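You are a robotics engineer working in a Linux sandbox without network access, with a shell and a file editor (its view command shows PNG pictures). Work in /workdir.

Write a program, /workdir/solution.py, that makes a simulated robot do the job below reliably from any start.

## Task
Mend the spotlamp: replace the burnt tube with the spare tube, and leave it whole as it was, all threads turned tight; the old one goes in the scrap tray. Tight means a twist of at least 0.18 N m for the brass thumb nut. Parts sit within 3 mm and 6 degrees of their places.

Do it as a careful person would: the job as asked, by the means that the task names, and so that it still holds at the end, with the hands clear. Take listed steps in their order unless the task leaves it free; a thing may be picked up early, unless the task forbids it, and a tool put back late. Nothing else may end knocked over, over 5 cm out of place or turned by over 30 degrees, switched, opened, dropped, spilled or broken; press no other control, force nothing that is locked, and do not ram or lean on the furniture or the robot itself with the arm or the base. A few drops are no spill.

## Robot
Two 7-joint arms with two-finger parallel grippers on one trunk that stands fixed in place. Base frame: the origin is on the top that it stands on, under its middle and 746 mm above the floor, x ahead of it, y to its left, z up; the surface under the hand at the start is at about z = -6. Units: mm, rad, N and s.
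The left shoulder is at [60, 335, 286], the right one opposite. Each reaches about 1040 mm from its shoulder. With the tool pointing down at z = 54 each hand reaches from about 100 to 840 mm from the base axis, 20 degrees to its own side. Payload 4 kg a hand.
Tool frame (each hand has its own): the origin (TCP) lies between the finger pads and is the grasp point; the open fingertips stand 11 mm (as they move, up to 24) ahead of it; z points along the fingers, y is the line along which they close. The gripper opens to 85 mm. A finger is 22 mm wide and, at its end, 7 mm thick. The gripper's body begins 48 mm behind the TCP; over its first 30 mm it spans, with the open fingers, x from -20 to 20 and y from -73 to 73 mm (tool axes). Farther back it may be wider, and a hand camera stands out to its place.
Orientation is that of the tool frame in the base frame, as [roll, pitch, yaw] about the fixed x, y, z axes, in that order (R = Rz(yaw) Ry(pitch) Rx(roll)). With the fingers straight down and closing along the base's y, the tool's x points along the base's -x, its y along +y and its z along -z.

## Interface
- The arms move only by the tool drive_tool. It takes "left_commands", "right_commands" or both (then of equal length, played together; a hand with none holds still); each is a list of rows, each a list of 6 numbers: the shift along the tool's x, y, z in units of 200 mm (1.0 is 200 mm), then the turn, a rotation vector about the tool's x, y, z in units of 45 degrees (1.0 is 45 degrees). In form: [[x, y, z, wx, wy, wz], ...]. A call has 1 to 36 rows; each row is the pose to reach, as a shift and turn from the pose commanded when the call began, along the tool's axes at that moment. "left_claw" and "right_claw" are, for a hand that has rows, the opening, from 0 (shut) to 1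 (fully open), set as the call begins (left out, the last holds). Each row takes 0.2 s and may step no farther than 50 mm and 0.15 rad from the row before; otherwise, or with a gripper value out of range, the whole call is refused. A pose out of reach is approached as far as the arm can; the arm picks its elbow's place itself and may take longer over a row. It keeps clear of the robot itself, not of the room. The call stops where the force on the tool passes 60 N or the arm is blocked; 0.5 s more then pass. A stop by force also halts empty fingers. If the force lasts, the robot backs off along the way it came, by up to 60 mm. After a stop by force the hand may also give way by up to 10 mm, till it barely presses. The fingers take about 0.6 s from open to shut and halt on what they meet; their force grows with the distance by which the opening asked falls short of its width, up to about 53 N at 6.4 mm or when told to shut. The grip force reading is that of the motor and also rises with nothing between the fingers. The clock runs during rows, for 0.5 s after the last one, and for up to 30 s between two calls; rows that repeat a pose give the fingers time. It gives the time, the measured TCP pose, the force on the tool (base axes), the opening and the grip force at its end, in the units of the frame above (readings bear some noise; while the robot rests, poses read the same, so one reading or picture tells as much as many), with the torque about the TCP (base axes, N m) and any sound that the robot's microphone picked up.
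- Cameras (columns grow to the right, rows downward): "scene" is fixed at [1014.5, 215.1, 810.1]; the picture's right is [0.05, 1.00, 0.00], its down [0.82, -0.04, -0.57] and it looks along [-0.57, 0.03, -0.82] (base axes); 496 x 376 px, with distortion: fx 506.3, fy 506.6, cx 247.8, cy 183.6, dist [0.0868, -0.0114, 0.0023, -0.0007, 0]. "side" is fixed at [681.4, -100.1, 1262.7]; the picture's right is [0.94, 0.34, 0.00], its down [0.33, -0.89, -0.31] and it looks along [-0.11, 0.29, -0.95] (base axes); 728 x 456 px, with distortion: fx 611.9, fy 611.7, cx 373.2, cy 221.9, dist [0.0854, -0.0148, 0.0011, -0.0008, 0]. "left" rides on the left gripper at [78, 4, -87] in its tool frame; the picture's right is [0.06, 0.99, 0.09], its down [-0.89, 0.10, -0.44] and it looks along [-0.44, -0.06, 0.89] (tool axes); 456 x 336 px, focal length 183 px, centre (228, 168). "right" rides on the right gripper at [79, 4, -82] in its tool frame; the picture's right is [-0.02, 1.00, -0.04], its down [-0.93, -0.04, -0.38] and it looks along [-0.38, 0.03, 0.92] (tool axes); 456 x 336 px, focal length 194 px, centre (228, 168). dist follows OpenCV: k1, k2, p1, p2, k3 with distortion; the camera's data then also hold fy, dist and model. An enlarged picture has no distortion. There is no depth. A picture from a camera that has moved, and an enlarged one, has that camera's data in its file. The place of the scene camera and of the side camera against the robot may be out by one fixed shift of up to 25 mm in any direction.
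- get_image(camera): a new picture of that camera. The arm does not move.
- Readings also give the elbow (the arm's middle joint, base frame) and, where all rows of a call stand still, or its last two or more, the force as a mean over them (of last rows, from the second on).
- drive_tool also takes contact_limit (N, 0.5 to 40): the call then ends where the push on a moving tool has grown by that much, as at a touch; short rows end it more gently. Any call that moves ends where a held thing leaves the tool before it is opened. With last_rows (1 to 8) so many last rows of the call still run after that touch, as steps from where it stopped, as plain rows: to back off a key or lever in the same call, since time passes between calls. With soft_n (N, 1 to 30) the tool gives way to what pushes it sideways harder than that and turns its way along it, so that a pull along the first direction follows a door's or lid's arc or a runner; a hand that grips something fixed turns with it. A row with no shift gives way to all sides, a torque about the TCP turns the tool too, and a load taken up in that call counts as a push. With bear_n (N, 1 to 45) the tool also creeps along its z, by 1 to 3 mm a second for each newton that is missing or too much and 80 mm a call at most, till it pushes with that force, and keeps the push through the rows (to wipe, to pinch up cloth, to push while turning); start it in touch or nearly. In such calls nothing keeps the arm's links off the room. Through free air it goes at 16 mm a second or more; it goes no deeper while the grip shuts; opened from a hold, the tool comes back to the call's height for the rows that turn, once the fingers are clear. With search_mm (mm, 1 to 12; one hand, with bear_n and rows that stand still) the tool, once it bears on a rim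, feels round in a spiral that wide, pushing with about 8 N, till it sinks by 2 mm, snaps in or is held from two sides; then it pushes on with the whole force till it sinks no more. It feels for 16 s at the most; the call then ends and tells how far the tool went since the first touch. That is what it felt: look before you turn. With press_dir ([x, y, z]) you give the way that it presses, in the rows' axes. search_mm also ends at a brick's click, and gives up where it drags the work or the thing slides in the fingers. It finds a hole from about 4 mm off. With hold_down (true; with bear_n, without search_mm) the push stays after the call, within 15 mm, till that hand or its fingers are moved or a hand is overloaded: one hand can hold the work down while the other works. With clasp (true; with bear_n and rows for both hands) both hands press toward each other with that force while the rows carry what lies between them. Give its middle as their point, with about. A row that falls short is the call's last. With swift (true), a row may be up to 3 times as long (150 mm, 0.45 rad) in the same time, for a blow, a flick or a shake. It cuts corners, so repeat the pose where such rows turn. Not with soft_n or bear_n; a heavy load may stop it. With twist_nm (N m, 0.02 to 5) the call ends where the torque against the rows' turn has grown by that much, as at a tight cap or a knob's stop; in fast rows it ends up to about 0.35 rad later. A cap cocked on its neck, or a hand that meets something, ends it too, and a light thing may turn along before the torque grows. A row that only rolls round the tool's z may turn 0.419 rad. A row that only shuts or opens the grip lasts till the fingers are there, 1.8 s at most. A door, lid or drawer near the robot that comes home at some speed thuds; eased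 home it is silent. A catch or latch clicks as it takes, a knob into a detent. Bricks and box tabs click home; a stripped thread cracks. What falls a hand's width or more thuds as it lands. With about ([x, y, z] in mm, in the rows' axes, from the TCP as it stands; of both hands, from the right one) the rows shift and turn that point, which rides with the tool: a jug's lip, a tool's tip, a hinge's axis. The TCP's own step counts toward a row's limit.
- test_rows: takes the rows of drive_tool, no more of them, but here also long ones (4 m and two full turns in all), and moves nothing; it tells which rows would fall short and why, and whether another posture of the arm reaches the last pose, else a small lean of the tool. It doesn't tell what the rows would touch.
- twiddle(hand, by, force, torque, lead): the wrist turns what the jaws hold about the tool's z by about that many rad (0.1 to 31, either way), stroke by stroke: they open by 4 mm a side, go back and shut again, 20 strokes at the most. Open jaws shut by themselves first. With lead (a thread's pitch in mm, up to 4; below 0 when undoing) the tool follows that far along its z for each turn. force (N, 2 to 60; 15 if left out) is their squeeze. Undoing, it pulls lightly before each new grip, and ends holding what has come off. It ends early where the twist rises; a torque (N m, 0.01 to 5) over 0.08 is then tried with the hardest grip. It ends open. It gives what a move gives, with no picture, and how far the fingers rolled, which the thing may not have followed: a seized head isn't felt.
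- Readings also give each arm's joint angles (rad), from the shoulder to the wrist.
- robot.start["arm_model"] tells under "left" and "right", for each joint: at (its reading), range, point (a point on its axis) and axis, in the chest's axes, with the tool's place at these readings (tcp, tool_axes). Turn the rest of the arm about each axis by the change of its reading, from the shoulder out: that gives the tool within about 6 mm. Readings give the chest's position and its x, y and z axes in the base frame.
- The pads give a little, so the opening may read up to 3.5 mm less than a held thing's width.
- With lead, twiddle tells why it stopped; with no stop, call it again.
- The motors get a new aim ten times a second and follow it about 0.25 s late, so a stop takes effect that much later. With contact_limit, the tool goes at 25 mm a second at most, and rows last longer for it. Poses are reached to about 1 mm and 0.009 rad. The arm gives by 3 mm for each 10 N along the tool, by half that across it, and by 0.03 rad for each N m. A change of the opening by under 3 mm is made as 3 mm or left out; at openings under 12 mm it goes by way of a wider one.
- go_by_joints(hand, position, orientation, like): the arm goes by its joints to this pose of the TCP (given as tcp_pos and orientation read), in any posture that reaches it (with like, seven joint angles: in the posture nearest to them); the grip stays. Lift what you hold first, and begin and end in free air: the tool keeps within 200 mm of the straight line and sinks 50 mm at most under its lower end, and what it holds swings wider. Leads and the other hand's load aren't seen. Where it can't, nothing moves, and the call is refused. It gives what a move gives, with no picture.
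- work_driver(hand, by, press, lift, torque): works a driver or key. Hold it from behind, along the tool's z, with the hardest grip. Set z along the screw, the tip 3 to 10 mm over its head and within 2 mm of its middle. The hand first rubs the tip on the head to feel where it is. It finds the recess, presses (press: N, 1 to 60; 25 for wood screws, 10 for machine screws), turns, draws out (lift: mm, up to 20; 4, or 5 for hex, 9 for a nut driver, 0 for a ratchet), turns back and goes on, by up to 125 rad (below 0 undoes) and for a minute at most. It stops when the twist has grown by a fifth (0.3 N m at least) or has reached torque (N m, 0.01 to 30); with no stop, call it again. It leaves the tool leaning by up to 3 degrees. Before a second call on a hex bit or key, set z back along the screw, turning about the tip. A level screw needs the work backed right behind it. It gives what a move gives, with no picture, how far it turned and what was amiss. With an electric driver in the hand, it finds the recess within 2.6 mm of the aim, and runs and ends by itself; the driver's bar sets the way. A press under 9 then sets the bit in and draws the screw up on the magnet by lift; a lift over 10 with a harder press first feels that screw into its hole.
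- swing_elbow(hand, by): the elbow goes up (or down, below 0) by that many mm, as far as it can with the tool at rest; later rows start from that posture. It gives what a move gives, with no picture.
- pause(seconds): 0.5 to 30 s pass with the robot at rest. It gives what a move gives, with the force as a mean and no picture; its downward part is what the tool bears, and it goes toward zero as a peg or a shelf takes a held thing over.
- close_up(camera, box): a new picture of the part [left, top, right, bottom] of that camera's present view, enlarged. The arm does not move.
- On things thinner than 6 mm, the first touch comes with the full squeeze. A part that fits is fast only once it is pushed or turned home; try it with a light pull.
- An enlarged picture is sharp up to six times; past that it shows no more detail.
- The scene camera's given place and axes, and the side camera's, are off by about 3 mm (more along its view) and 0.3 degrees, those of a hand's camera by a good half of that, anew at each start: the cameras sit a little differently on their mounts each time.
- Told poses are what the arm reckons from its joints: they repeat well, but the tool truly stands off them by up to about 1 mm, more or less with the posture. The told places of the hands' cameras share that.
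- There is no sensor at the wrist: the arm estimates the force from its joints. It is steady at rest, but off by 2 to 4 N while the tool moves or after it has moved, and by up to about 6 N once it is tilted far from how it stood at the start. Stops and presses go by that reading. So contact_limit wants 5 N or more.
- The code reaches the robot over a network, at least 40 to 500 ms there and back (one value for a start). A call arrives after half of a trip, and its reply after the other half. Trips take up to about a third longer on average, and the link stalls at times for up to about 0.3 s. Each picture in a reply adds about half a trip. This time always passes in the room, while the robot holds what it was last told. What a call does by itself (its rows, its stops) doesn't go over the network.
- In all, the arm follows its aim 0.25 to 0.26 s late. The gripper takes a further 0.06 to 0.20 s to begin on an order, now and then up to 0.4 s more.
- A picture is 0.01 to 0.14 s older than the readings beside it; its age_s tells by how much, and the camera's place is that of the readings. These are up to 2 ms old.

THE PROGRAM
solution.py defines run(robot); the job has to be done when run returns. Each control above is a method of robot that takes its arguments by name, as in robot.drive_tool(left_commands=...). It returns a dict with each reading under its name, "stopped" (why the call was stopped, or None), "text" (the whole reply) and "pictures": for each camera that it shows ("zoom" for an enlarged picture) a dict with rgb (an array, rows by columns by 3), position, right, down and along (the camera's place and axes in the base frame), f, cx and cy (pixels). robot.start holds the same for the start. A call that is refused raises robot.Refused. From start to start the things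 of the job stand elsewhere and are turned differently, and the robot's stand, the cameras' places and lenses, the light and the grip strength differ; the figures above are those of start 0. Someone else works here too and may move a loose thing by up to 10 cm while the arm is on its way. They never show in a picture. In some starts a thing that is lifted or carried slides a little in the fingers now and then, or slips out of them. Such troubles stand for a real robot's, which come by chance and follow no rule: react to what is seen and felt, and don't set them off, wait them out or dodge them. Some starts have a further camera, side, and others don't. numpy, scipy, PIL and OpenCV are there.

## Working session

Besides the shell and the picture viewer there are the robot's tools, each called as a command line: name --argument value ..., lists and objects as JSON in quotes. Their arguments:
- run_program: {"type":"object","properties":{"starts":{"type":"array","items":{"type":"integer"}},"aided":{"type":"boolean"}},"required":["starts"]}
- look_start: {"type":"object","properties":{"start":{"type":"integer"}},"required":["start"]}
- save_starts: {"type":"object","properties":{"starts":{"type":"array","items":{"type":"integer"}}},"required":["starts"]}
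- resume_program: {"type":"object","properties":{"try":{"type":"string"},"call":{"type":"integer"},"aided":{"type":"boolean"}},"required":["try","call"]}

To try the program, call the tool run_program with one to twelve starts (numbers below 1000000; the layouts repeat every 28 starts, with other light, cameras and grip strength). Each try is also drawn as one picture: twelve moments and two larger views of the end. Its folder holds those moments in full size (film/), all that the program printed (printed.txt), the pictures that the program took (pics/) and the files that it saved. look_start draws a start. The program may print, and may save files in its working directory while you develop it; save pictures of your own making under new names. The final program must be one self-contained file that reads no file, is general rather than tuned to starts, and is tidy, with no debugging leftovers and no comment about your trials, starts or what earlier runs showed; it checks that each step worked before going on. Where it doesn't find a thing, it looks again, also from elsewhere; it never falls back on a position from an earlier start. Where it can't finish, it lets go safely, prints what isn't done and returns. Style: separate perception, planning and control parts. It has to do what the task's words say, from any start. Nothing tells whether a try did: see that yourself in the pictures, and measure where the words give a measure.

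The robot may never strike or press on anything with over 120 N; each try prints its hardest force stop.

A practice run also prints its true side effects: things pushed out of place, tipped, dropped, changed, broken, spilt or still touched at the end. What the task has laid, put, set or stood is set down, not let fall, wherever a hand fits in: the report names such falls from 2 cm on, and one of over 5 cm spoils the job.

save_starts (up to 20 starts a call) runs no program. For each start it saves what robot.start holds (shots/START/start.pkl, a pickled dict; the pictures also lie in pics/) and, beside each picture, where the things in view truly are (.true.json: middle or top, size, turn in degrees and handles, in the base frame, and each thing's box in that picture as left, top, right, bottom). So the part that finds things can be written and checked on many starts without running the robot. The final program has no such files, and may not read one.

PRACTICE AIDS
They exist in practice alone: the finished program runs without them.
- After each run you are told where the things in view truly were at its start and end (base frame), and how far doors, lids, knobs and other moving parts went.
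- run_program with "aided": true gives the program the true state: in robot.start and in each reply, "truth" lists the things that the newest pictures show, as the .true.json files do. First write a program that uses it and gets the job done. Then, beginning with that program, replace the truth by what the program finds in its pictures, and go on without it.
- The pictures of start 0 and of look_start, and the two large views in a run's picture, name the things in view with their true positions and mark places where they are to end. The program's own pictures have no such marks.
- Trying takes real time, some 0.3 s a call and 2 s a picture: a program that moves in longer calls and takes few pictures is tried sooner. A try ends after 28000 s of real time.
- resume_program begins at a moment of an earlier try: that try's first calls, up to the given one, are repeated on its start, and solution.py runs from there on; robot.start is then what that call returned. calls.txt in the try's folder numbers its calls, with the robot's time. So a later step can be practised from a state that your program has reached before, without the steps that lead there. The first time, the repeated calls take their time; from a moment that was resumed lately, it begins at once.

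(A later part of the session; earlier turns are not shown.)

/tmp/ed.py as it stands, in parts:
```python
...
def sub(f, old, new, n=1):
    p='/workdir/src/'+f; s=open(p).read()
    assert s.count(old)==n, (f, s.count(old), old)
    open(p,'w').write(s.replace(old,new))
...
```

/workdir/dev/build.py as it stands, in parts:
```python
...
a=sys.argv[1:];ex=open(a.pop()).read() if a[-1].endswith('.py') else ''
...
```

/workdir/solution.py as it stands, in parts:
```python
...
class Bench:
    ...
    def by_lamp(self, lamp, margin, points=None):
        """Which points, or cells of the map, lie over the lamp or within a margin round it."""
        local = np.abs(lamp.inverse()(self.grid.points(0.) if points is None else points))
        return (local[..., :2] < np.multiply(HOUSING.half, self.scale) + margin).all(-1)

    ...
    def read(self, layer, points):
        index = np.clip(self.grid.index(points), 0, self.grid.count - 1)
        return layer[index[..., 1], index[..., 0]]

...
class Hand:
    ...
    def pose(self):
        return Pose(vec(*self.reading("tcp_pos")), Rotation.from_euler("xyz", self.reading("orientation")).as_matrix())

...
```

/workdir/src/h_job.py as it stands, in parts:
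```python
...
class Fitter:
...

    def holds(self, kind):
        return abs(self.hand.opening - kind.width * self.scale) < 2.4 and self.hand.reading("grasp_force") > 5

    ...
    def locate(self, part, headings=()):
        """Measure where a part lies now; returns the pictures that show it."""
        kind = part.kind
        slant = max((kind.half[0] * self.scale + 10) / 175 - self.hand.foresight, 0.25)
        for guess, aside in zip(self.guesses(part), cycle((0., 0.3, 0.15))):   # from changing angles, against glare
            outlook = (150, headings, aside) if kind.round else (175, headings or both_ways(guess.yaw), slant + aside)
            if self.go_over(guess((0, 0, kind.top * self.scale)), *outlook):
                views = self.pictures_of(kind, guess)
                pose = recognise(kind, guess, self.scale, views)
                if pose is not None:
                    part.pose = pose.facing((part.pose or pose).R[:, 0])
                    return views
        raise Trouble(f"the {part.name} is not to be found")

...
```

```bash
cd /workdir && cat src/c_shapes.py src/d_find.py
```

```text
# ======================================================================================
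# Perception: the lamp's parts. x runs from stud to stud; one scale factor sizes them all.
# ======================================================================================

STUD_X, STUD_TOP, STUD_RADIUS, HOLE_RADIUS = 86.7, 81., 2.6, 3.5
PLATE_X, BASE_X, BASE_Y, BLOCK_TOP = 96.3, 98., 56., 48.5
SEAT_Y, SEAT_Z = (-32.2, 0., 32.2), 39.5
TUBE_RADIUS, TUBE_HALF, BAND_X = 7.4, 72., 49.2
NUT_RADIUS, NUT_HEIGHT, NUT_SEAT, PITCH = 11.5, 14.9, 69.7, 1.
TRAY_X, TRAY_Y, TRAY_TOP, TRAY_FLOOR = 88.8, 42., 27., 3.5
BOARD_WIDTH, BOARD_HEIGHT = 480., 305.   # the most that a standing leaflet measures


def plate_shape(half_width, window, foot, top):
    shape = Shape()
    shape.walls((-PLATE_X, -half_width, foot), (PLATE_X, half_width, top), crease=True)
    shape.walls((-window[0], -window[1], foot), (*window, top), inward=True, crease=True, foot=top - foot > 8)
    for s in (-1, 1):
        shape.ring((s * STUD_X, 0, top), HOLE_RADIUS)
        shape.solid((s * window[0], -half_width, foot), (s * PLATE_X, half_width, top))
        shape.solid((-PLATE_X, s * window[1], foot), (PLATE_X, s * half_width, top))
    return shape


def screen_shape():
    shape = plate_shape(52, (63.5, 45), 0, 6)
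    for low, high in ((52, 56.7), (-56.7, -52)):
        shape.walls((-14.5, low, 0), (14.5, high, 22), foot=False)
        shape.solid((-14.5, low, 0), (14.5, high, 22))
    return shape


def grille_shape(foot=0.):
    shape = plate_shape(50.4, (65.8, 45), foot, foot + 4.2)
    shape.walls((-26, -3.4, foot + 20.7), (26, 3.4, foot + 27.6))
    shape.solid((-26, -3.4, foot + 20.7), (26, 3.4, foot + 27.6))
    for x in np.linspace(-52.3, 52.3, 8):
        shape.rod((x, -42, foot + 2.4), (x, 42, foot + 2.4), 1., 10)
    return shape


def add_studs(shape, foot):
    for x in (-STUD_X, STUD_X):
        shape.rod((x, 0, foot + 2), (x, 0, STUD_TOP - 2), STUD_RADIUS, 12)
        shape.ring((x, 0, STUD_TOP - 0.8), STUD_RADIUS, other_face=1, crease=False)
        shape.ring((x, 0, STUD_TOP), STUD_RADIUS - 0.75)
    return shape


def tube_shape(rings):
    shape = Shape()
    shape.rod((-54, 0, 0), (54, 0, 0), TUBE_RADIUS, 30)
    for s in (-1, 1):
        for x in rings:
            shape.ring((s * x, 0, 0), TUBE_RADIUS - 0.15, EX, face=1, other_face=1)
        shape.ring((s * 63.8, 0, 0), TUBE_RADIUS - 0.15, EX, face=s * EX, other_face=1, crease=False)
    return shape


def housing_shape():
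    shape = Shape()
    for s in (-1, 1):
        low, high = sorted((s * 64.6, s * 92.8))
        shape.walls((low, -46.3, 24), (high, 46.3, BLOCK_TOP), foot=False, crease=True)
        shape.solid((low, -46.3, 24), (high, 46.3, BLOCK_TOP))
        shape.line((-62, s * 47.7, 24.5), (62, s * 47.7, 24.5))
    shape.walls((-BASE_X, -BASE_Y, 0.8), (BASE_X, BASE_Y, 24.5))
    return add_studs(shape, BLOCK_TOP + 5)


def nut_shape():
    shape = Shape()
    shape.ring((0, 0, NUT_HEIGHT - 0.2), 3., count=48)
    shape.ring((0, 0, NUT_HEIGHT - 0.7), NUT_RADIUS, count=60, other_face=1, crease=False)
    shape.ring((0, 0, 3.8), NUT_RADIUS, count=60, face=-UP, other_face=1, crease=False)
    return shape


def tray_shape():
    shape = Shape()
    for s in (-1, 1):
        shape.line((8 - TRAY_X, s * TRAY_Y, TRAY_TOP), (TRAY_X - 8, s * TRAY_Y, TRAY_TOP))
        for start, end in ((8 - TRAY_Y, TRAY_Y - 9), (9 - TRAY_Y, TRAY_Y - 8)):
            shape.line((s * TRAY_X, start, TRAY_TOP), (s * TRAY_X, end, TRAY_TOP))
    return shape


def colour_masks(rgb, light):
    """Which pixels have each of the colours that matter here; `light` is the table's brightness."""
    hsv = cv2.cvtColor(np.asarray(rgb, np.float32).reshape(-1, 1, 3), cv2.COLOR_RGB2HSV)
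    hue, saturation, value = np.moveaxis(hsv.reshape(np.shape(rgb)), -1, 0)
    lit = value > 25
    return {"gold": (hue > 35) & (hue < 66) & (saturation > 0.45) & (value > 45),
            "brassy": (hue > 30) & (hue < 78) & (saturation > 0.15) & lit,   # gold, also where it glares
            "red": ((hue > 340) | (hue < 19)) & (saturation > 0.33) & lit,
            "purple": (hue > 235) & (hue < 305) & (saturation > 0.15) & lit,
            "blue": (hue > 208) & (hue < 256) & (saturation > 0.3) & lit,
            "pale": (value > 0.6 * light) & (saturation < 0.35),
            "dark": (value < 0.72 * light) & ((saturation < 0.3) | ~lit)}


def mirrored(xs, ys, z):
    return np.array([(s * x, y, z) for s in (-1, 1) for x in xs for y in ys], float)


@dataclass(eq=False)
class Kind:
    """What a part looks like and how it is held."""
    shape: Shape
    half: tuple                   # half its length and width
    top: float                    # the height of its main edges over its origin
    colour: str
    marks: np.ndarray             # points that have that colour
    pinch: tuple = (0., 0., 0.)   # where the fingertips go
    width: float = 0.             # its width there
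    seat: float = 0.              # the height of its origin in the lamp
    rest: float = 0.              # and on the table
    play: tuple = (15, 15, 8, 0.1, 0.1, 0.2)     # how far it may lie off a guess
    slack: tuple = (6, 1, 4, 0.1, 0.15, 0.02)    # how far it may shift in the fingers
    least: float = 0.72                          # the share of its edges that has to show

    @property
    def round(self):
        return self.half[0] == self.half[1]

    @property
    def tubular(self):
        return self.rest > 0

    def corners(self, start=-1., end=1.):
        """The corners of its top between two shares of its half length."""
        return np.array([(x * self.half[0], y * self.half[1], self.top) for x in (start, end) for y in (-1, 1)])


END_BAR = (70, 76, 82, 90), (-40, -25, -12, 12, 25, 40)
HOUSING = Kind(housing_shape(), (BASE_X, BASE_Y), BLOCK_TOP, "pale", mirrored(*END_BAR, BLOCK_TOP),
               play=LYING, least=0.64)
RETAINER = Kind(plate_shape(52.3, (64.7, 44), 0, 11.2), (PLATE_X, 53), 11.2, "dark", mirrored(*END_BAR, 11.2),
                pinch=(0, 48.15, 1.5), width=8.3, seat=BLOCK_TOP)
SCREEN = Kind(screen_shape(), (PLATE_X, 57), 6, "purple", mirrored(*END_BAR, 6),
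              pinch=(0, 54.35, 8.5), width=4.7, seat=59.8)
GRILLE = Kind(grille_shape(), (PLATE_X, 51), 4.2, "dark", mirrored((9, 15, 19, 23), (0,), 26),
              pinch=(0, 0, 11), width=6.8, seat=65.5)
SPARE = Kind(tube_shape((47, 51.4, 56.2)), (TUBE_HALF, 8), 0, "blue", mirrored((48.4, 49.2, 50), (-3, 0, 3), 6.6),
             pinch=(0, 0, -6), width=2 * TUBE_RADIUS, seat=SEAT_Z, rest=TUBE_RADIUS,
             play=(15, 15, 12, FIXED, 0.15, 0.2), slack=(6, 1, 4, FIXED, 0.15, 0.02))
BURNT = replace(SPARE, shape=tube_shape((25.3, 56.2)), colour="dark", marks=mirrored((32, 40, 48), (-3, 0, 3), 6.6),
                play=(15, 15, 0.5, FIXED, 0.005, 0.2), slack=(6, 1, 0.3, FIXED, 0.01, 0.02))
NUT = Kind(nut_shape(), (NUT_RADIUS, NUT_RADIUS), NUT_HEIGHT, "brassy", mirrored((5, 7, 9), (-4, 0, 4), NUT_HEIGHT),
           pinch=(0, 0, 3), width=2 * NUT_RADIUS, seat=NUT_SEAT,
           play=(15, 15, 0.3, FIXED, FIXED, FIXED), slack=(4, 1, 0.3, FIXED, FIXED, FIXED))
TRAY = Kind(tray_shape(), (TRAY_X, TRAY_Y), TRAY_TOP, "red", mirrored((20, 45, 70), (-38, 38), 24),
            play=(15, 15, 3, FIXED, FIXED, 0.2))
SHUT_LAMP = grille_shape(GRILLE.seat)
STUDS = add_studs(Shape(), NUT_SEAT)


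# ======================================================================================
# Perception: finding things
# ======================================================================================

def blobs(view, colour, z, sizes):
    """Patches of a colour whose width, were they at height z, lies within `sizes`: their pixels."""
    mask = colour_masks(view.rgb, view.light)[colour].astype(np.uint8)
    mask = cv2.morphologyEx(mask, cv2.MORPH_CLOSE, np.ones((3, 3), np.uint8))
    count, labels, stats, centres = cv2.connectedComponentsWithStats(mask)
    found = []
    for k in range(1, count):
        point = view.on_plane(centres[k], z)
        width = np.sqrt(stats[k, cv2.CC_STAT_AREA]) / view.pixels_per_mm(point)
        if sizes[0] < width < sizes[1] and norm(point) < 1200:
            found.append(np.argwhere(labels == k)[:, ::-1].astype(float))
    return found


def paired_blobs(view, colour, z, sizes, spans):
    """Level poses midway between two patches of a colour that lie a given span apart."""
    points = [view.on_plane(pixels.mean(0), z) for pixels in blobs(view, colour, z, sizes)]
    return [level((a + b) / 2, bearing(b - a)) for a, b in combinations(points, 2)
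            if spans[0] < norm(a - b) < spans[1]]


def distinct(poses, gap):
    """The poses without those that lie within the gap of an earlier one."""
    kept = []
    for pose in poses:
        if all(apart(pose.p, other.p) > gap for other in kept):
            kept.append(pose)
    return kept


def guess_lamps(views):
    """Rough poses of the shut lamp, best first: two brass nuts with purple between, seen by many."""
    grid = np.array(list(product(np.linspace(-100, 100, 60), np.linspace(-62, 62, 40), [-12.])))
    guesses = []
    for view in views:
        for pose in paired_blobs(view, "gold", 76., (11, 45), (150, 215)):
            purple = colour_masks(view.colours(view.project(pose(grid))), view.light)["purple"].mean()
            guesses.append((pose, 1 + min(10 * purple, 1.), view))

    def votes(pose):
        return sum(max([score * np.exp(-(apart(pose.p, other.p) / 45) ** 2
                                       - (wrap(pose.yaw - other.yaw, np.pi) / 0.2) ** 2)
                        for other, score, seen_by in guesses if seen_by is view], default=0.) for view in views)

    return [pose.shifted(-80 * UP)
            for pose in distinct(sorted((guess[0] for guess in guesses), key=votes, reverse=True), 60)]


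class Grid:
    """A square of the base frame's x-y plane, cut into cells; arrays over it are [y, x]."""

    def __init__(self, centre, radius, cell):
        self.cell, self.count = cell, 2 * int(radius / cell)
        self.origin = np.asarray(centre[:2], float) - self.count // 2 * cell

    def points(self, z):
        x, y = np.meshgrid(*(self.origin[:, None] + self.cell * np.arange(self.count)))
        return np.stack([x, y, np.full_like(x, z)], -1)

    def index(self, points):
        return np.round((np.asarray(points)[..., :2] - self.origin) / self.cell).astype(int)

    def picture(self, view, z):
        """The view as if from straight above, true for height z, and the cells that it covers."""
        points = self.points(z)
        return view.colours(view.project(points)), view.shows(points)


def search_shape(shape, scale, view, foot, top, centre, radius, yaws, count=4, cell=1.6):
    """Level poses near a centre at which the shape's edges best meet those of the picture."""
    z = foot + top * scale
    grid = Grid(centre, radius + 1.15 * scale * shape.radius, cell)
    picture, covered = grid.picture(view, z)
    gradient = np.gradient(np.sqrt(picture + 10), axis=(0, 1))
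    field = ((gradient[1] + 1j * gradient[0]) ** 2).sum(2)
    field = ndimage.gaussian_filter(covered * field / (np.abs(field) + 0.06), 0.9)
    spectrum = np.fft.fft2(field)
    best, best_yaw = np.full(field.shape, -1.), np.zeros(field.shape)
    for yaw in yaws:
        pose = level(at_height(centre, foot), yaw)
        points, tangents, _ = shape.outline(pose.inverse()(view.eye) / scale)
        sight = pose(points * scale) - view.eye
        flat = view.eye + sight * (z - view.eye[2]) / sight[:, 2:] - pose.p
        column, row = np.round(flat[:, :2] / cell).astype(int).T % grid.count
        template = np.zeros(field.shape, complex)
        np.add.at(template, (row, column), -((tangents @ pose.R.T) @ (1, 1j, 0)) ** 2 / len(points))
        score = np.fft.ifft2(spectrum * np.fft.fft2(template).conj()).real
        best_yaw[score > best] = yaw
        best = np.maximum(best, score)
    places = grid.points(foot)
    peaks = (best == ndimage.maximum_filter(best, 7)) & (norm((places - centre)[..., :2], axis=2) <= radius)
    order = np.argsort(-best[peaks])[:count]
    return [level(place, yaw) for place, yaw in zip(places[peaks][order], best_yaw[peaks][order])]


def colour_share(kind, pose, scale, views):
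    """The share of the part's coloured points that have its colour in the pictures."""
    marks = pose(kind.marks * scale)
    hits = [colour_masks(view.colours(view.project(marks)), view.light)[kind.colour][view.shows(marks)]
            for view in views]
    return np.concatenate(hits + [[False]]).mean()


def recognise(kind, guess, scale, views, play=None, pivot=(0, 0, 0), least=None, tries=40):
    """The part's pose, if the pictures show such a part about where it is guessed to be."""
    def best(fits):
        return max(fits, key=lambda f: f.support + f.snugness + 0.3 * colour_share(kind, f.pose, scale, views))

    play, least = play or kind.play, least or kind.least
    fit = best(fit_shape(kind.shape, guess, scale, views, play, reach, pivot) for reach in (1.2, 3., 8.))
    spreads = np.geomspace(0.7, 2.5, tries)[:, None] * np.minimum(play, (4, 2, 5, 1, 1, 0.02))
    for step in spreads * np.random.default_rng(0).uniform(-1, 1, spreads.shape):
        if fit.support > least + 0.18:
            break
        start = guess.turned(guess.R @ step[3:], guess(pivot)).shifted(guess.R @ step[:3])
        fit = best([fit, fit_shape(kind.shape, start, scale, views, play, 6., pivot)])
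    share = colour_share(kind, fit.pose, scale, views)
    trace("recognise", kind, guess, fit, share, views)  # DEV
    beyond_doubt = fit.support > least + 0.18 and (share > 0.1 or not kind.tubular)   # sheen may wash a colour out
    return fit.pose if beyond_doubt or fit.support > least and share > 0.3 else None


def guess_places(kind, scale, view, foot, centre, radius):
    """Rough poses, best first, at which a wide picture seems to show such a part lying at this height."""
    z = foot + kind.top * scale
    if kind.round:
        guesses = [level(at_height(view.on_plane(pixels.mean(0), z - 5), foot), 0.)
                   for pixels in blobs(view, "gold", z, (13, 50))]
    else:
        guesses = search_shape(kind.shape, scale, view, foot, kind.top, centre, radius,
                               np.linspace(0, np.pi, 72, endpoint=False), count=8, cell=2.)
    if kind is SPARE:
        span = 2 * BAND_X * scale
        guesses += [pose.shifted(-5 * UP) for pose in paired_blobs(view, "blue", z + 5, (2, 18), (0.9 * span, 1.2 * span))]
    fits = [fit_shape(kind.shape, guess, scale, [view], kind.play if kind.tubular else LYING, 7.)
            for guess in guesses if apart(guess.p, centre) < radius]
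    shares = [colour_share(kind, fit.pose, scale, [view]) for fit in fits]
    rated = [(fit.support + 0.4 * share, fit.pose) for fit, share in zip(fits, shares)
             if share > 0.2 or fit.support > 0.85 and not kind.tubular]
    trace("rated", [(round(r, 2), g.p.round()) for r, g in sorted(rated, key=lambda pair: -pair[0])[:3]])  # DEV
    return distinct([pose for rating, pose in sorted(rated, key=lambda pair: -pair[0]) if rating > 0.65], 12)


def fit_shut_lamp(guess, view):
    """The shut lamp's pose and size in one picture from above; the two are not yet told apart well."""
    yaws = guess.yaw + np.arange(-0.2, 0.21, 0.025)
    fits = [fit_shape(SHUT_LAMP, pose, scale, [view], stretch=0.05) for scale in np.arange(0.91, 1.14, 0.03)
            for pose in search_shape(SHUT_LAMP, scale, view, guess.p[2], NUT_SEAT, guess.p, 50, yaws, 1)]
    return max(fits, key=lambda fit: fit.support, default=Fit(guess, 1.))


def burnt_seat(lamp, scale, views):
    """Which of the lamp's seats holds the tube whose ends are blackened."""
    def brightness(y):
        marks = lamp((BURNT.marks + (0, y, SEAT_Z)) * scale)
        return np.median(np.concatenate([view.colours(view.project(marks))[view.shows(marks)] for view in views]))

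    ranked = sorted(SEAT_Y, key=brightness)
    return ranked[0] if brightness(ranked[0]) < 0.7 * brightness(ranked[1]) else None


def bare_table(views, grid, lamp):
    """The cells that show as plain table: even in tone and of the colour that surrounds the lamp."""
    points = grid.points(lamp.p[2])
    local = np.abs(lamp.inverse()(points))
    gap = np.maximum(local[..., 0] - BASE_X, local[..., 1] - BASE_Y)
    layers = []
    for view in views:
        tone = np.log(view.smooth + 12)
        rough = norm(tone - cv2.GaussianBlur(tone, (0, 0), 2.), axis=2)
        tint = cv2.GaussianBlur(tone[..., ::2] - tone[..., 1:2], (0, 0), 1.5)
        pixels = view.project(points).astype(np.float32)
        rough, tint = (cv2.remap(image, pixels, None, cv2.INTER_NEAREST)
                       for image in (cv2.blur(rough, (3, 3)), tint))
        layers.append((view.shows(points), rough, tint))
    near = [shown & (gap > 20) & (gap < 110) for shown, _, _ in layers]
    grain = np.percentile(np.concatenate([layer[1][cells] for layer, cells in zip(layers, near)]), 20)
    colour = np.median(np.concatenate([tint[cells & (rough < 2 * grain)]
                                       for (_, rough, tint), cells in zip(layers, near)]), 0)
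    bare = np.zeros(gap.shape, bool)
    for shown, rough, tint in layers:
        plain = shown & (rough < 0.015 + 2.2 * grain) & (norm(tint - colour, axis=2) < 0.09)
        labels, count = ndimage.label(ndimage.binary_opening(plain, iterations=2))
        if count:
            sizes = ndimage.sum(gap < 300, labels, np.arange(1, count + 1))
            bare |= labels == 1 + sizes.argmax()
    return bare


def tall_things(pairs, table):
    """Points on patterned things that stand high over the table, found by parallax in pairs of views."""
    points = [np.empty((0, 3))]
    for one, two in pairs:
        greys = [cv2.cvtColor(view.rgb, cv2.COLOR_RGB2GRAY) for view in (one, two)]
        corners = cv2.goodFeaturesToTrack(greys[0], 700, 0.01, 5).reshape(-1, 2)
        expected = two.project(one.on_plane(corners, table + 130)).astype(np.float32)
        tracked, found, _ = cv2.calcOpticalFlowPyrLK(*greys, corners, expected, winSize=(13, 13), maxLevel=2,
                                                     flags=cv2.OPTFLOW_USE_INITIAL_FLOW)
        a, b, base = one.ray(corners), two.ray(tracked), two.eye - one.eye
        across = np.cross(a, b)
        met = one.eye + a * ((np.cross(base, b) * across).sum(1) / ((across ** 2).sum(1) + 1e-9))[:, None]
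        alike = [cv2.matchTemplate(*(cv2.getRectSubPix(grey, (13, 13), pixel) for grey, pixel in zip(greys, pixels)),
                                   cv2.TM_CCOEFF_NORMED)[0, 0] > 0.85 for pixels in zip(corners, tracked)]
        points.append(met[(found[:, 0] > 0) & alike & (np.abs(unit(across) @ base) < 1.2)
                          & one.shows(met) & two.shows(met)])
    points = np.concatenate(points)
    points = points[(points[:, 2] > table + 50) & (points[:, 2] < table + 310)]
    return points[KDTree(points).query_ball_point(points, 25, return_length=True) > 4]


def whole_boards(points, cells):
    """Points that fill leaning boards, of which `points` show a part, and the room behind them, over the cells."""
    chance, filled = np.random.default_rng(0), [points]
    while len(points) > 25:
        a, b, c = points[chance.integers(len(points), size=(3, 400))]
        normals = unit(np.cross(b - a, c - a))
        leaning = np.abs(np.abs(normals[:, 2:]) - 0.5) < 0.3
        on_face = max(leaning & (np.abs(((points - a[:, None]) * normals[:, None]).sum(2)) < 12), key=np.sum)
        face, points = points[on_face], points[~on_face]
        if len(face) < 25:
            break
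        centre = face.mean(0)
        normal = np.linalg.svd(face - centre, full_matrices=False)[2][2]
        along = unit(np.cross(UP, normal))
        heights = (centre - cells) @ normal / normal[2]
        first, last = np.percentile(face @ along, (1, 99))
        more = np.clip(BOARD_WIDTH - (last - first), 25, len(face))
        under = (heights < 2 * BOARD_HEIGHT) & (first - more < cells @ along) & (cells @ along < last + more)
        filled += [cells[under & (heights > z)] + z * UP for z in np.arange(15, BOARD_HEIGHT, 15)]
        points = points[np.abs((points - centre) @ normal) > 40]
    return np.concatenate(filled)
```

```bash
cd /workdir && cat src/f_plan.py src/g_hand.py; cat dev/build.py
```

```text
# ======================================================================================
# Planning
# ======================================================================================

SHOULDERS = {"left": vec(60, 335, 286), "right": vec(60, -335, 286)}
WRIST_TO_TCP, LEAST_REACH, EASY_REACH, FULL_REACH = 309.5, 250., 712., 731.
HAND_BALLS = np.array([(0, 0, 0, 24), (0, 36, -45, 36), (0, -36, -45, 36), (82, 0, -102, 34),
                       (0, 0, -110, 48), (0, 0, -180, 48), (0, 0, -250, 48)], float)
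OPEN_FINGER_BALLS = np.array([(0, 46, -4, 16), (0, -46, -4, 16)], float)
FINGER_WIDTH, FINGER_THICKNESS, TUBE_GAP = 22., 7., 4.
POSTS = [at_height(foot + 50 * towards(angle), z) for foot in (np.zeros(3), *SHOULDERS.values())
         for angle in np.linspace(-2, 2, 9) for z in range(0, 300, 25)]   # the trunk and the arms' feet


def stretch_to(side, tool):
    """How far the wrist is from the shoulder with the tool at this pose."""
    return norm(tool.p - WRIST_TO_TCP * tool.R[:, 2] - SHOULDERS[side])


def azimuth(side, point):
    return bearing(point - SHOULDERS[side])


def wrist_angle(side, tool):
    """The tool's heading against the arm's: the wrist's stops lie near a half turn."""
    return wrap(heading_and_lean(tool.R)[0] - azimuth(side, tool.p))


def lean_into_reach(side, tool, about=None, reach=FULL_REACH):
    """Lean the tool about a point by as little as brings the wrist within the arm's range."""
    about = tool((0, 0, 24)) if about is None else about
    axis = np.cross(towards(azimuth(side, about)), UP) * np.sign(stretch_to(side, tool) - 500)
    for _ in range(70):
        if LEAST_REACH <= stretch_to(side, tool) <= reach:
            break
        tool = tool.turned(0.0125 * axis, about)
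    return tool


def choose_side(lamp):
    """The arm that reaches both nuts best."""
    return min(SHOULDERS, key=lambda side: max(apart(lamp((x, 0, 0)), SHOULDERS[side]) for x in (-STUD_X, STUD_X)))


def stations(side, wrist, start, target):
    """Two poses as (x, y, z, heading, lean), the way round between them that avoids the wrist's stops."""
    first, last = (np.hstack([pose.p, *heading_and_lean(pose.R)]) for pose in (start, target))
    swing = azimuth(side, target.p) - azimuth(side, start.p)
    last[3] = first[3] + wrap(wrist + last[3] - first[3] - swing) - wrist + swing
    return first, last


def path_through(side, stops, stride=45.):
    """Poses along straight lines from station to station, with a short rest at each."""
    path = []
    for a, b in zip(stops, stops[1:]):
        step = b - a
        count = int(max(norm(step[:3]) / stride, (abs(step[3]) + norm(step[4:])) / 0.135)) + 1
        path += [*np.linspace(a, b, count + 1)[1:], b] if step.any() else []
    return [lean_into_reach(side, Pose(s[:3], tool_axes(s[3], s[4:]))) for s in path + [stops[-1]]]


def overlap(places, place, half, other_half):
    """At which of the places (rows of x, y and yaw) a rectangle meets another one at `place`."""
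    offset = (places[:, 0] - place[0]) + 1j * (places[:, 1] - place[1])
    cos, sin = np.abs(np.cos(places[:, 2] - place[2])), np.abs(np.sin(places[:, 2] - place[2]))
    meets = np.ones(len(places), bool)
    for yaw, own, other in ((places[:, 2], half, other_half), (place[2], other_half, half)):
        local = offset * np.exp(-1j * yaw)
        meets &= np.abs(local.real) < own[0] + other[0] * cos + other[1] * sin
        meets &= np.abs(local.imag) < own[1] + other[0] * sin + other[1] * cos
    return meets


def grip_on(kind, scale, heading, flank=1, along=0., pitch=0., roll=0.):
    """The tool's pose in the part's frame. Pitch raises the camera's side, roll goes round the part.

    However the tool leans, the lowest corner of its fingers goes no deeper than the part's pinch.
    """
    tips = vec(*kind.pinch) * (1, flank, 1) * scale + along * EX
    sag = (FINGER_WIDTH / 2 * abs(np.sin(pitch))
           + (kind.width / 2 + TUBE_GAP + FINGER_THICKNESS) * abs(np.sin(roll)))
    tips[2] = (tips[2] + sag) / np.cos(pitch)
    upright = Pose(tips + UP * tip_ahead(kind.width * scale), tool_axes(heading))
    return upright.turned(upright.R[:, 1] * pitch, along * EX).turned(EX * roll, along * EX)


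class Bench:
    """What stands on the table and where it is bare; from that, the ways, grips and places for one arm."""

    def __init__(self, side, pairs, lamp, scale):
        self.side, self.scale, self.grid = side, scale, Grid(lamp.p, 700, 4.)
        self.low = bare_table([pair[0] for pair in pairs], self.grid, lamp) | self.by_lamp(lamp, 25)
        self.headroom = self.depth(self.low)
        tall = tall_things(pairs, lamp.p[2])
        unknown = self.grid.points(lamp.p[2])[::3, ::3][~self.low[::3, ::3]]
        self.tall = KDTree(np.vstack([POSTS, whole_boards(tall[~self.by_lamp(lamp, 20, tall)], unknown)]))
        self.leeway = self.tall.query(self.grid.points(lamp.p[2] + 80), distance_upper_bound=200)[0]

    def by_lamp(self, lamp, margin, points=None):
        """Which points, or cells of the map, lie over the lamp or within a margin round it."""
        local = np.abs(lamp.inverse()(self.grid.points(0.) if points is None else points))
        return (local[..., :2] < np.multiply(HOUSING.half, self.scale) + margin).all(-1)

    def depth(self, cells):
        """How far each cell lies inside the cells given; below zero, outside."""
        return self.grid.cell * (ndimage.distance_transform_edt(cells) - ndimage.distance_transform_edt(~cells))

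    def read(self, layer, points):
        index = np.clip(self.grid.index(points), 0, self.grid.count - 1)
        return layer[index[..., 1], index[..., 0]]

    def clearance(self, tool, balls=HAND_BALLS):
        """The gap between the hand and the nearest tall thing."""
        return min((self.tall.query(tool(balls[:, :3]))[0] - balls[:, 3]).min(), 100)

    def safe_height(self, tool, balls, lamp):
        """The least height of the TCP at which the balls pass over the lamp and low things."""
        centres = tool(balls[:, :3])
        ground = np.where(self.by_lamp(lamp, 25 + balls[:, 3:], centres), 94 * self.scale + 14, 46)
        return (lamp.p[2] + ground + balls[:, 3] + tool.p[2] - centres[:, 2]).max()

    def route(self, wrist, start, target, balls, lamp, stride):
        """A way up, across and down on which the balls clear the lamp, low things and tall things."""
        first, last = stations(self.side, wrist, start, target)
        aside = np.r_[np.cross(unit(at_height(target.p - start.p, 0)), UP), np.zeros(4)]
        best = (np.inf, None)
        for detour, share in [(0, 0.5)] + list(product((0, -60, 60, -120, 120, -190, 190), (0.5, 0, 1))):
            middle = (first + last) / 2 + detour * aside
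            middle[3] = first[3] + share * (last[3] - first[3])
            stops = np.array([first, last] if (detour, share) == (0, 0.5) else [first, middle, last])
            height = max(self.safe_height(pose, balls, lamp) for pose in path_through(self.side, stops))
            stops[stops[:, 2] < height - 3, 2] = height
            path = path_through(self.side, [first, *stops, last], stride)
            lack = sum(max(35 - self.clearance(pose, balls), 0) ** 3 for pose in path)
            best = min(best, (lack / 400 + len(path), path), key=lambda pair: pair[0])
            if not lack:
                break
        return best[1]

    def places_for(self, kind, lamp):
        """Where a part could lie, best first, as rows of x, y, yaw and cost."""
        shoulder = at_height(SHOULDERS[self.side], 0)
        room = self.depth(self.low & ~self.by_lamp(lamp, 40 if kind.round else 25))
        centres = self.grid.points(lamp.p[2])[::2, ::2].reshape(-1, 3)
        past_trunk = norm(np.linspace(shoulder, centres, 12), axis=2).min(0)
        centres = centres[(centres[:, 0] > 130) & (past_trunk > 175) & (self.read(room, centres) > 30)]
        outline = np.array(list(product(np.linspace(-1, 1, 7), np.linspace(-1, 1, 4), [0.])))
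        outline *= vec(*kind.half, 0) * self.scale
        pinches = vec(*kind.pinch) * [(1, 1, 0), (1, -1, 0)] * self.scale
        rows = []
        for twist in (0.,) if kind.round else np.radians(np.arange(-90, 91, 15)):
            turned = level((0, 0, 0), lamp.yaw + twist)
            gap = self.read(room, centres[:, None] + turned(outline)).min(1)
            spans = norm(centres[:, None] + turned(pinches) - shoulder, axis=2)
            cost = norm(centres - lamp.p, axis=1) + 40 * abs(twist) + 8 * np.maximum(35 - gap, 0)
            cost += np.maximum(115 - self.read(self.headroom, centres), 0)
            cost += 1.5 * np.maximum(LEAST_REACH + 35 - spans.min(1), 0)
            for share in (0.25, 0.5, 0.75, 1.):
                passing = lamp.p + share * (centres - lamp.p)
                swept = passing[:, None] + level((0, 0, 0), lamp.yaw + share * twist)(outline)
                cost += 8 * share * np.maximum(70 - self.read(self.leeway, swept), 0).max(1)
                cost += 4 * share * np.maximum(160 - self.read(self.leeway, passing), 0)
            fit = (gap > 10) & (spans.max(1) > LEAST_REACH + 5) & (spans.max(1) < EASY_REACH - 30)
            rows.append(np.column_stack([centres[:, :2], np.full(len(cost), turned.yaw), cost])[fit])
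        rows = np.concatenate(rows)
        return rows[np.argsort(rows[:, 3])]

    def clear_of(self, kind, places, others):
        """The places at which a part leaves room for the fingers beside the others, given as (kind, pose)."""
        for other, pose in others:
            halves = (np.multiply(k.half, self.scale) + (11 if k.half[1] > 20 else 20) for k in (kind, other))
            places = places[~overlap(places, (*pose.p[:2], pose.yaw), *halves)]
        return places

    def lay_out(self, kinds, lamp, obstacles):
        """Places for parts that are clear of each other and of the obstacles."""
        options = [self.clear_of(kind, self.places_for(kind, lamp), obstacles) for kind in kinds]
        for fineness in (16, 40, 90):
            layouts = []
            for ranks in product(np.linspace(0, 0.999, fineness) ** 2, repeat=min(2, len(kinds) - 1)):
                taken, total = [], 0.
                for kind, places, rank in zip_longest(kinds, options, ranks, fillvalue=0):
                    places = self.clear_of(kind, places, taken)
                    if not len(places):
                        break
                    x, y, yaw, cost = places[int(rank * len(places))]
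                    taken.append((kind, level((x, y, lamp.p[2] + kind.rest * self.scale), yaw)))
                    total += cost
                else:
                    layouts.append((total, [pose for _, pose in taken]))
            trace("layouts", fineness, len(layouts))  # DEV
            if layouts:
                return min(layouts, key=lambda pair: pair[0])[1]
        raise Trouble("there is no room on the table to lay the parts aside")

    def awkwardness(self, tool):
        """A cost for holding the tool so: out of reach, near the wrist's stops or close to something."""
        wrist = abs(wrist_angle(self.side, tool))
        stretch = stretch_to(self.side, tool.shifted(20 * UP))
        unknown_ground = np.clip(15 - self.read(self.headroom, tool(HAND_BALLS[1:4, :3])), 0, 80).sum()
        return (40 * max(stretch - EASY_REACH, LEAST_REACH + 10 - stretch, 0) + 10 * wrist + 600 * max(wrist - 2.1, 0)
                + 0.2 * unknown_ground + 0.2 * max(45 - self.clearance(tool), 0) ** 2)

    def choose_grip(self, kind, source, goal, lamp):
        """The grip that suits both taking the part and putting it at its goal."""
        if kind.round:
            grips = [(grip_on(kind, self.scale, heading), 0.) for heading in np.radians(np.arange(0, 360, 30))]
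        elif kind.tubular:
            rolls = (0.,) if self.by_lamp(lamp, 0, source.p) else np.linspace(-0.18, 0.18, 7)
            grips = [(grip_on(kind, self.scale, heading, 1, along, pitch, roll),
                      abs(along) + 250 * abs(pitch) + 600 * abs(roll))
                     for heading, along, pitch, roll in product((0., np.pi), (0., -10., 10.),
                                                                np.arange(-0.32, 0.75, 0.08), rolls)]
        else:
            grips = [(grip_on(kind, self.scale, heading, flank), 0.) for heading in (0., np.pi) for flank in (1, -1)]
        best = (np.inf, None)
        for grip, price in sorted(grips, key=lambda pair: pair[1]):
            cost = price + self.strain(source * grip, lamp) if price < best[0] else np.inf
            if cost < best[0]:
                cost += self.choose_put(kind, grip.inverse(), goal, lamp)[1]
            best = min(best, (cost, grip), key=lambda pair: pair[0])
        return best[1]

    def choose_put(self, kind, held, goal, lamp):
        """The tool's pose that has the held part lie at its goal, and the cost of that pose."""
        if kind.round:
            options = [(level(goal.p, yaw), 0.) for yaw in np.radians(np.arange(0, 360, 30))]
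        elif kind.tubular:
            upright = -np.arctan2(held.R[2, 1], -held.R[2, 2])
            rolls = (0.,) if self.by_lamp(lamp, 0, goal.p) else np.arange(-0.5, 0.55, 0.1)
            options = [(Pose(way.p, way.R @ turn(EX * (upright + roll))), 250 * abs(roll))
                       for way in (goal, goal.half_turned()) for roll in rolls]
        else:
            options = [(goal, 0.)]
        tools = [(pose * held.inverse(), price) for pose, price in options]
        return min(((tool, price + self.strain(tool, lamp)) for tool, price in tools), key=lambda pair: pair[1])

    def strain(self, tool, lamp):
        """The awkwardness of a pose that is low enough for knuckles and camera to meet the lamp."""
        centres, radii = tool(HAND_BALLS[1:4, :3]), HAND_BALLS[1:4, 3]
        under = np.maximum(lamp.p[2] + 90 * self.scale + radii - centres[:, 2], 0)
        beside = self.by_lamp(lamp, radii[:, None], centres) & ~self.by_lamp(lamp, 5, tool((0, 0, 20)))
        return self.awkwardness(tool) + 5 * under[beside].sum()


# ======================================================================================
# Control: one arm with its gripper and camera
# ======================================================================================

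TOUCH = 6.5   # N: a push that counts as a touch
GIVE = 0.3    # mm per N along the tool
WIDE_OPEN = 85.
STILL = Pose(np.zeros(3), np.eye(3))


class Hand:
    def __init__(self, robot, side):
        self.robot, self.side, self.reply = robot, side, robot.start
        self.sense = -1 if side == "left" else 1   # the way that its first and last joints count
        self.mount, self.light = np.zeros(6), None
        self.lens = robot.start["pictures"].get(side) or robot.get_image(camera=side)["pictures"][side]
        first = View(self.lens)
        self.camera = self.pose.inverse() * Pose(first.eye, first.axes)
        edge = self.pose.R.T @ first.ray((first.centre[0], 0))
        self.foresight = edge[0] / edge[2]   # how far the camera sees ahead of itself, as a share of the distance

    def reading(self, name):
        return self.reply[f"{self.side}_{name}"]

    @property
    def pose(self):
        return Pose(vec(*self.reading("tcp_pos")), Rotation.from_euler("xyz", self.reading("orientation")).as_matrix())

    @property
    def heading(self):
        return heading_and_lean(self.pose.R)[0]

    @property
    def opening(self):
        return self.reading("grip_width")

    @property
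    def wrist(self):
        return self.sense * self.reading("joint angles")[6]

    @property
    def shoulder(self):
        return self.sense * self.reading("joint angles")[0]

    @property
    def twist(self):
        """The torque that resists a clockwise turn of the upright tool."""
        return self.reading("wrist_torque")[2]

    @property
    def contorted(self):
        """Whether the shoulder faces away from the hand, where it soon meets its stop."""
        return abs(wrap(self.shoulder - azimuth(self.side, self.pose.p))) > 1.4

    def straighten(self):
        """Bring the arm into its plain posture, the elbow up, with the tool a little higher."""
        first, last = self.sense * azimuth(self.side, self.pose.p), self.sense * wrist_angle(self.side, self.pose)
        plain = vec(first, 0.3, 0, 1.3, 0, 1.5, last)
        self.reply = self.robot.go_by_joints(hand=self.side, position=(self.pose.p + 50 * UP).tolist(),
                                             orientation=self.reading("orientation"), like=plain.tolist())

    def drive(self, steps, opening=None, **options):
        """Play poses that are given from the present aim. Returns why it stopped, if it did."""
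        rows = [[float(x) for x in (*step.p / 200, *turn_of(step.R) / (np.pi / 4))] for step in steps]
        options[f"{self.side}_commands"] = rows
        if opening is not None:
            options[f"{self.side}_claw"] = float(np.clip(opening / WIDE_OPEN, 0, 1))
        self.reply = self.robot.drive_tool(**options)
        return self.reply["stopped"]

    def follow(self, path, opening=None):
        """Go along poses through free air."""
        for poses in (path, path[-1:]):
            self._play(poses, opening)
            if norm(self.reading("wrist_force")) > 2 * TOUCH:
                raise Trouble("the hand has met something")
            if norm(self.pose.p - path[-1].p) < 8:
                return
        raise Trouble("the arm does not reach that far")

    def _play(self, path, opening):
        poses = [self.pose]
        for pose in path:
            last = poses[-1]
            step = last.inverse() * pose
            count = int(max(norm(step.p) / 48, norm(turn_of(step.R)) / 0.145)) + 1
            poses += [last * step.part_way((k + 1) / count) for k in range(count)]
        while len(poses) > 1:
            steps = [poses[0].inverse() * pose for pose in poses[1:37]]
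            steps = list(takewhile(lambda s: norm(turn_of(s.R)) < 3, steps))
            stopped = self.drive(steps, opening)
            if stopped:
                raise Trouble(stopped)
            poses = poses[len(steps):]

    def travel(self, target, opening=None, stride=45.):
        self.follow(path_through(self.side, stations(self.side, self.wrist, self.pose, target), stride), opening)

    def trim(self, target, points, tolerance, tries=10):
        """Nudge the tool till these points of it stand over their places at the target pose."""
        target = lean_into_reach(self.side, target)
        for attempt in range(tries):
            error = target(points) - self.pose(points)
            if norm(error[:, :2], axis=1).max() < tolerance * (1 + attempt / tries) and abs(error[:, 2].mean()) < 1:
                return
            stopped = self.drive([(self.pose.inverse() * target).part_way(0.7)] * 2)
            if stopped:
                raise Trouble(stopped)

    def slide(self, direction, legs, limit=TOUCH):
        """Go straight by (distance, stride) legs, or till the tool meets something: then tell why."""
        marks, gone, start = [], 0., self.pose
        for distance, stride in legs:
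            if distance > 0:
                marks += list(gone + np.linspace(0, distance, int(distance / stride) + 2)[1:])
                gone += distance
        poses = [start] + [lean_into_reach(self.side, start.shifted(mark * direction), reach=FULL_REACH + 2)
                           for mark in marks]
        for first in range(0, len(marks), 36):
            steps = [poses[first].inverse() * pose for pose in poses[first + 1:first + 37]]
            stopped = self.drive(steps, contact_limit=limit)
            if stopped:
                return stopped
        return None

    def set_fingers(self, opening):
        self.drive([STILL] * 3, opening)

    def ease(self):
        """Open the fingers a little, and take back the push with which the upright tool bears down."""
        self.drive([Pose(-GIVE * max(self.reading("wrist_force")[2], 0) * UP, np.eye(3))] * 3, self.opening + 10)

    def roll(self, by, stride=0.14):
        """Turn about the tool's z by less than a half turn, following a nut's thread."""
        angles = np.linspace(0, by, int(abs(by) / stride) + 2)[1:]
        self.drive([Pose(UP * PITCH * angle / (2 * np.pi), turn(UP * angle)) for angle in angles])

    def twiddle(self, by, torque):
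        """Turn a nut by finger strokes; returns why that ended early, if it did, and how far they turned."""
        self.reply = self.robot.twiddle(hand=self.side, by=by, force=50., torque=torque,
                                        lead=float(np.copysign(PITCH, by)))
        return self.reply["stopped"] or "", self.reply.get("fingers rolled", 0.)

    def look(self, points=None, margin=10.):
        """A picture from the hand's camera, enlarged onto the points if there are any."""
        if points is None:
            picture = self.robot.get_image(camera=self.side)["pictures"][self.side]
        else:
            camera = self.pose * self.camera
            whole = View(dict(self.lens, position=camera.p, right=camera.R[:, 0], down=camera.R[:, 1],
                              along=camera.R[:, 2]), self.mount)
            picture = self._enlarge(whole.box_round(points, margin))
        return View(picture, self.mount, self.pose, self.opening, self.light)

    def look_wide(self):
        """All that the camera sees, twice as fine as a plain picture: put together from its quarters."""
        rows, columns = (size // 2 for size in np.shape(self.lens["rgb"])[:2])
        tiles = [[self._enlarge([x, y, x + columns, y + rows]) for x in (0, columns)] for y in (0, rows)]
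        rgb = np.vstack([np.hstack([tile["rgb"] for tile in row]) for row in tiles])
        return View(dict(tiles[0][0], rgb=rgb), self.mount, self.pose, self.opening, self.light)

    def look_in_depth(self):
        """Two plain pictures from places a little apart."""
        first = self.look()
        self.travel(self.pose.shifted(-35 * towards(azimuth(self.side, self.pose.p))))
        return first, self.look()

    def _enlarge(self, box):
        return self.robot.close_up(camera=self.side, box=box)["pictures"]["zoom"]

    def viewpoint(self, point, distance, heading, lean=(0., 0., 0.), slant=0.25):
        """The tool's pose that has the point this far under the camera, and `slant` of that behind it."""
        R = tool_axes(heading, lean)
        tool = Pose(point - R @ (self.camera.p + vec(-slant, 0, 1) * distance), R)
        return lean_into_reach(self.side, tool, point, EASY_REACH)


"""build.py final | dev [last_step] | resume RUN STEP [last_step] [extra.py]"""
import sys,glob,base64,re
src=''.join(open(f).read() for f in sorted(glob.glob('/workdir/src/*.py')))
a=sys.argv[1:];ex=open(a.pop()).read() if a[-1].endswith('.py') else ''
if a[0]=='final': src=''.join(l for l in src.splitlines(True) if '# DEV' not in l)
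else:
    res=None;last=a[1:]
    if a[0]=='resume':
        f,=glob.glob(f'/workdir/runs/{a[1]}/state_{a[2]}_*.bin');n=int(f.split('_')[-1][:-4]);last=a[3:]
        res=(int(a[2]),n,base64.b64encode(open(f,'rb').read()).decode());print('resume runs/%s at call'%a[1],n)
    src+=open('/workdir/dev/wrap.py').read()+f'\n_RESUME={res!r}\n_LAST={int(last[0]) if last else None}\n'+ex
compile(src,'solution.py','exec');open('/workdir/solution.py','w').write(src)
```

```bash
cd /workdir && cp -r src dev/src_038 && python3 - <<'E'
exec(open('dev/ed.py').read())
sub('src/h_job.py','''                if pose is not None:
                    part.pose = pose.facing''','''                if pose is not None and (part.fitted or not self.within_lamp(pose.p)):
                    part.pose = pose.facing''')
sub('src/h_job.py','''    def holds(self, kind):''','''    def within_lamp(self, point):
        """Whether a point lies in the lamp's solid base, where no loose part can be."""
        return point[2] < self.table + 20 and self.bench.by_lamp(self.lamp, 5, point)

    def holds(self, kind):''')
E
cat dev/ed.py; python3 dev/build.py final && awk 'length>120{print FILENAME": "FNR": "length}' solution.py; grep -n "trace\|DEV\|open(" solution.py; python3 - <<'E'
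import ast,collections
src=open('/workdir/solution.py').read();t=ast.parse(src)
loads=collections.Counter();defs=[]
for n in ast.walk(t):
    if isinstance(n,ast.Name):
        if isinstance(n.ctx,ast.Load): loads[n.id]+=1
        else: defs.append(n.id)
    elif isinstance(n,ast.Attribute):
        if isinstance(n.ctx,ast.Load): loads[n.attr]+=1
        else: defs.append(n.attr)
    elif isinstance(n,(ast.FunctionDef,ast.ClassDef)): defs.append(n.name)
    elif isinstance(n,ast.alias): defs.append(n.asname or n.name)
print(sorted({d for d in defs if not loads[d]}))
for f in ast.walk(t):
    if isinstance(f,ast.FunctionDef):
        used={n.id for n in ast.walk(f) if isinstance(n,ast.Name) and isinstance(n.ctx,ast.Load)}
        st={n.id for n in ast.walk(f) if isinstance(n,ast.Name) and isinstance(n.ctx,ast.Store)}|{a.arg for a in f.args.args}
        if st-used-{'_','self'}: print(f.name,st-used)
E
grep -n "numbers" solution.py
```

```text
import re
def sub(f, old, new, n=1):
    p='/workdir/src/'+f; s=open(p).read()
    assert s.count(old)==n, (f, s.count(old), old)
    open(p,'w').write(s.replace(old,new))
def between(f, a, b, new):
    p='/workdir/src/'+f; s=open(p).read()
    assert s.count(a)==1, (f,a,s.count(a))
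    i=s.index(a); j=s.index(b,i+1)
    open(p,'w').write(s[:i]+new+s[j:])
solution.py: 686: 123
solution.py: 1453: 127
solution.py: 1856: 121
['_', '__call__', '__init__', '__mul__', 'run']
277:        """Points on the edges that show from the eye, their tangents and their edges' numbers."""
279:        numbers = np.repeat(np.arange(len(self.edges)), [len(edge) for edge in self.edges])
283:        found = [(points[shown], tangents[shown], numbers[shown])]
288:        points, tangents, numbers = (np.concatenate(column) for column in zip(*found))
290:        return points[free], tangents[free], numbers[free]
301:    numbers: np.ndarray
306:    local, tangents, numbers = shape.outline(pose.inverse()(view.eye) / scale)
310:    local, tangents, numbers = local[shown], tangents[shown], numbers[shown]
330:    return Matches(view, local, normals, pixels + offsets[:, None] * normals, weights, numbers)Traceback (most recent call last):
  File "<stdin>", line 2, in <module>
  File "<string>", line 3, in sub
FileNotFoundError: [Errno 2] No such file or directory: '/workdir/src/src/h_job.py'
```

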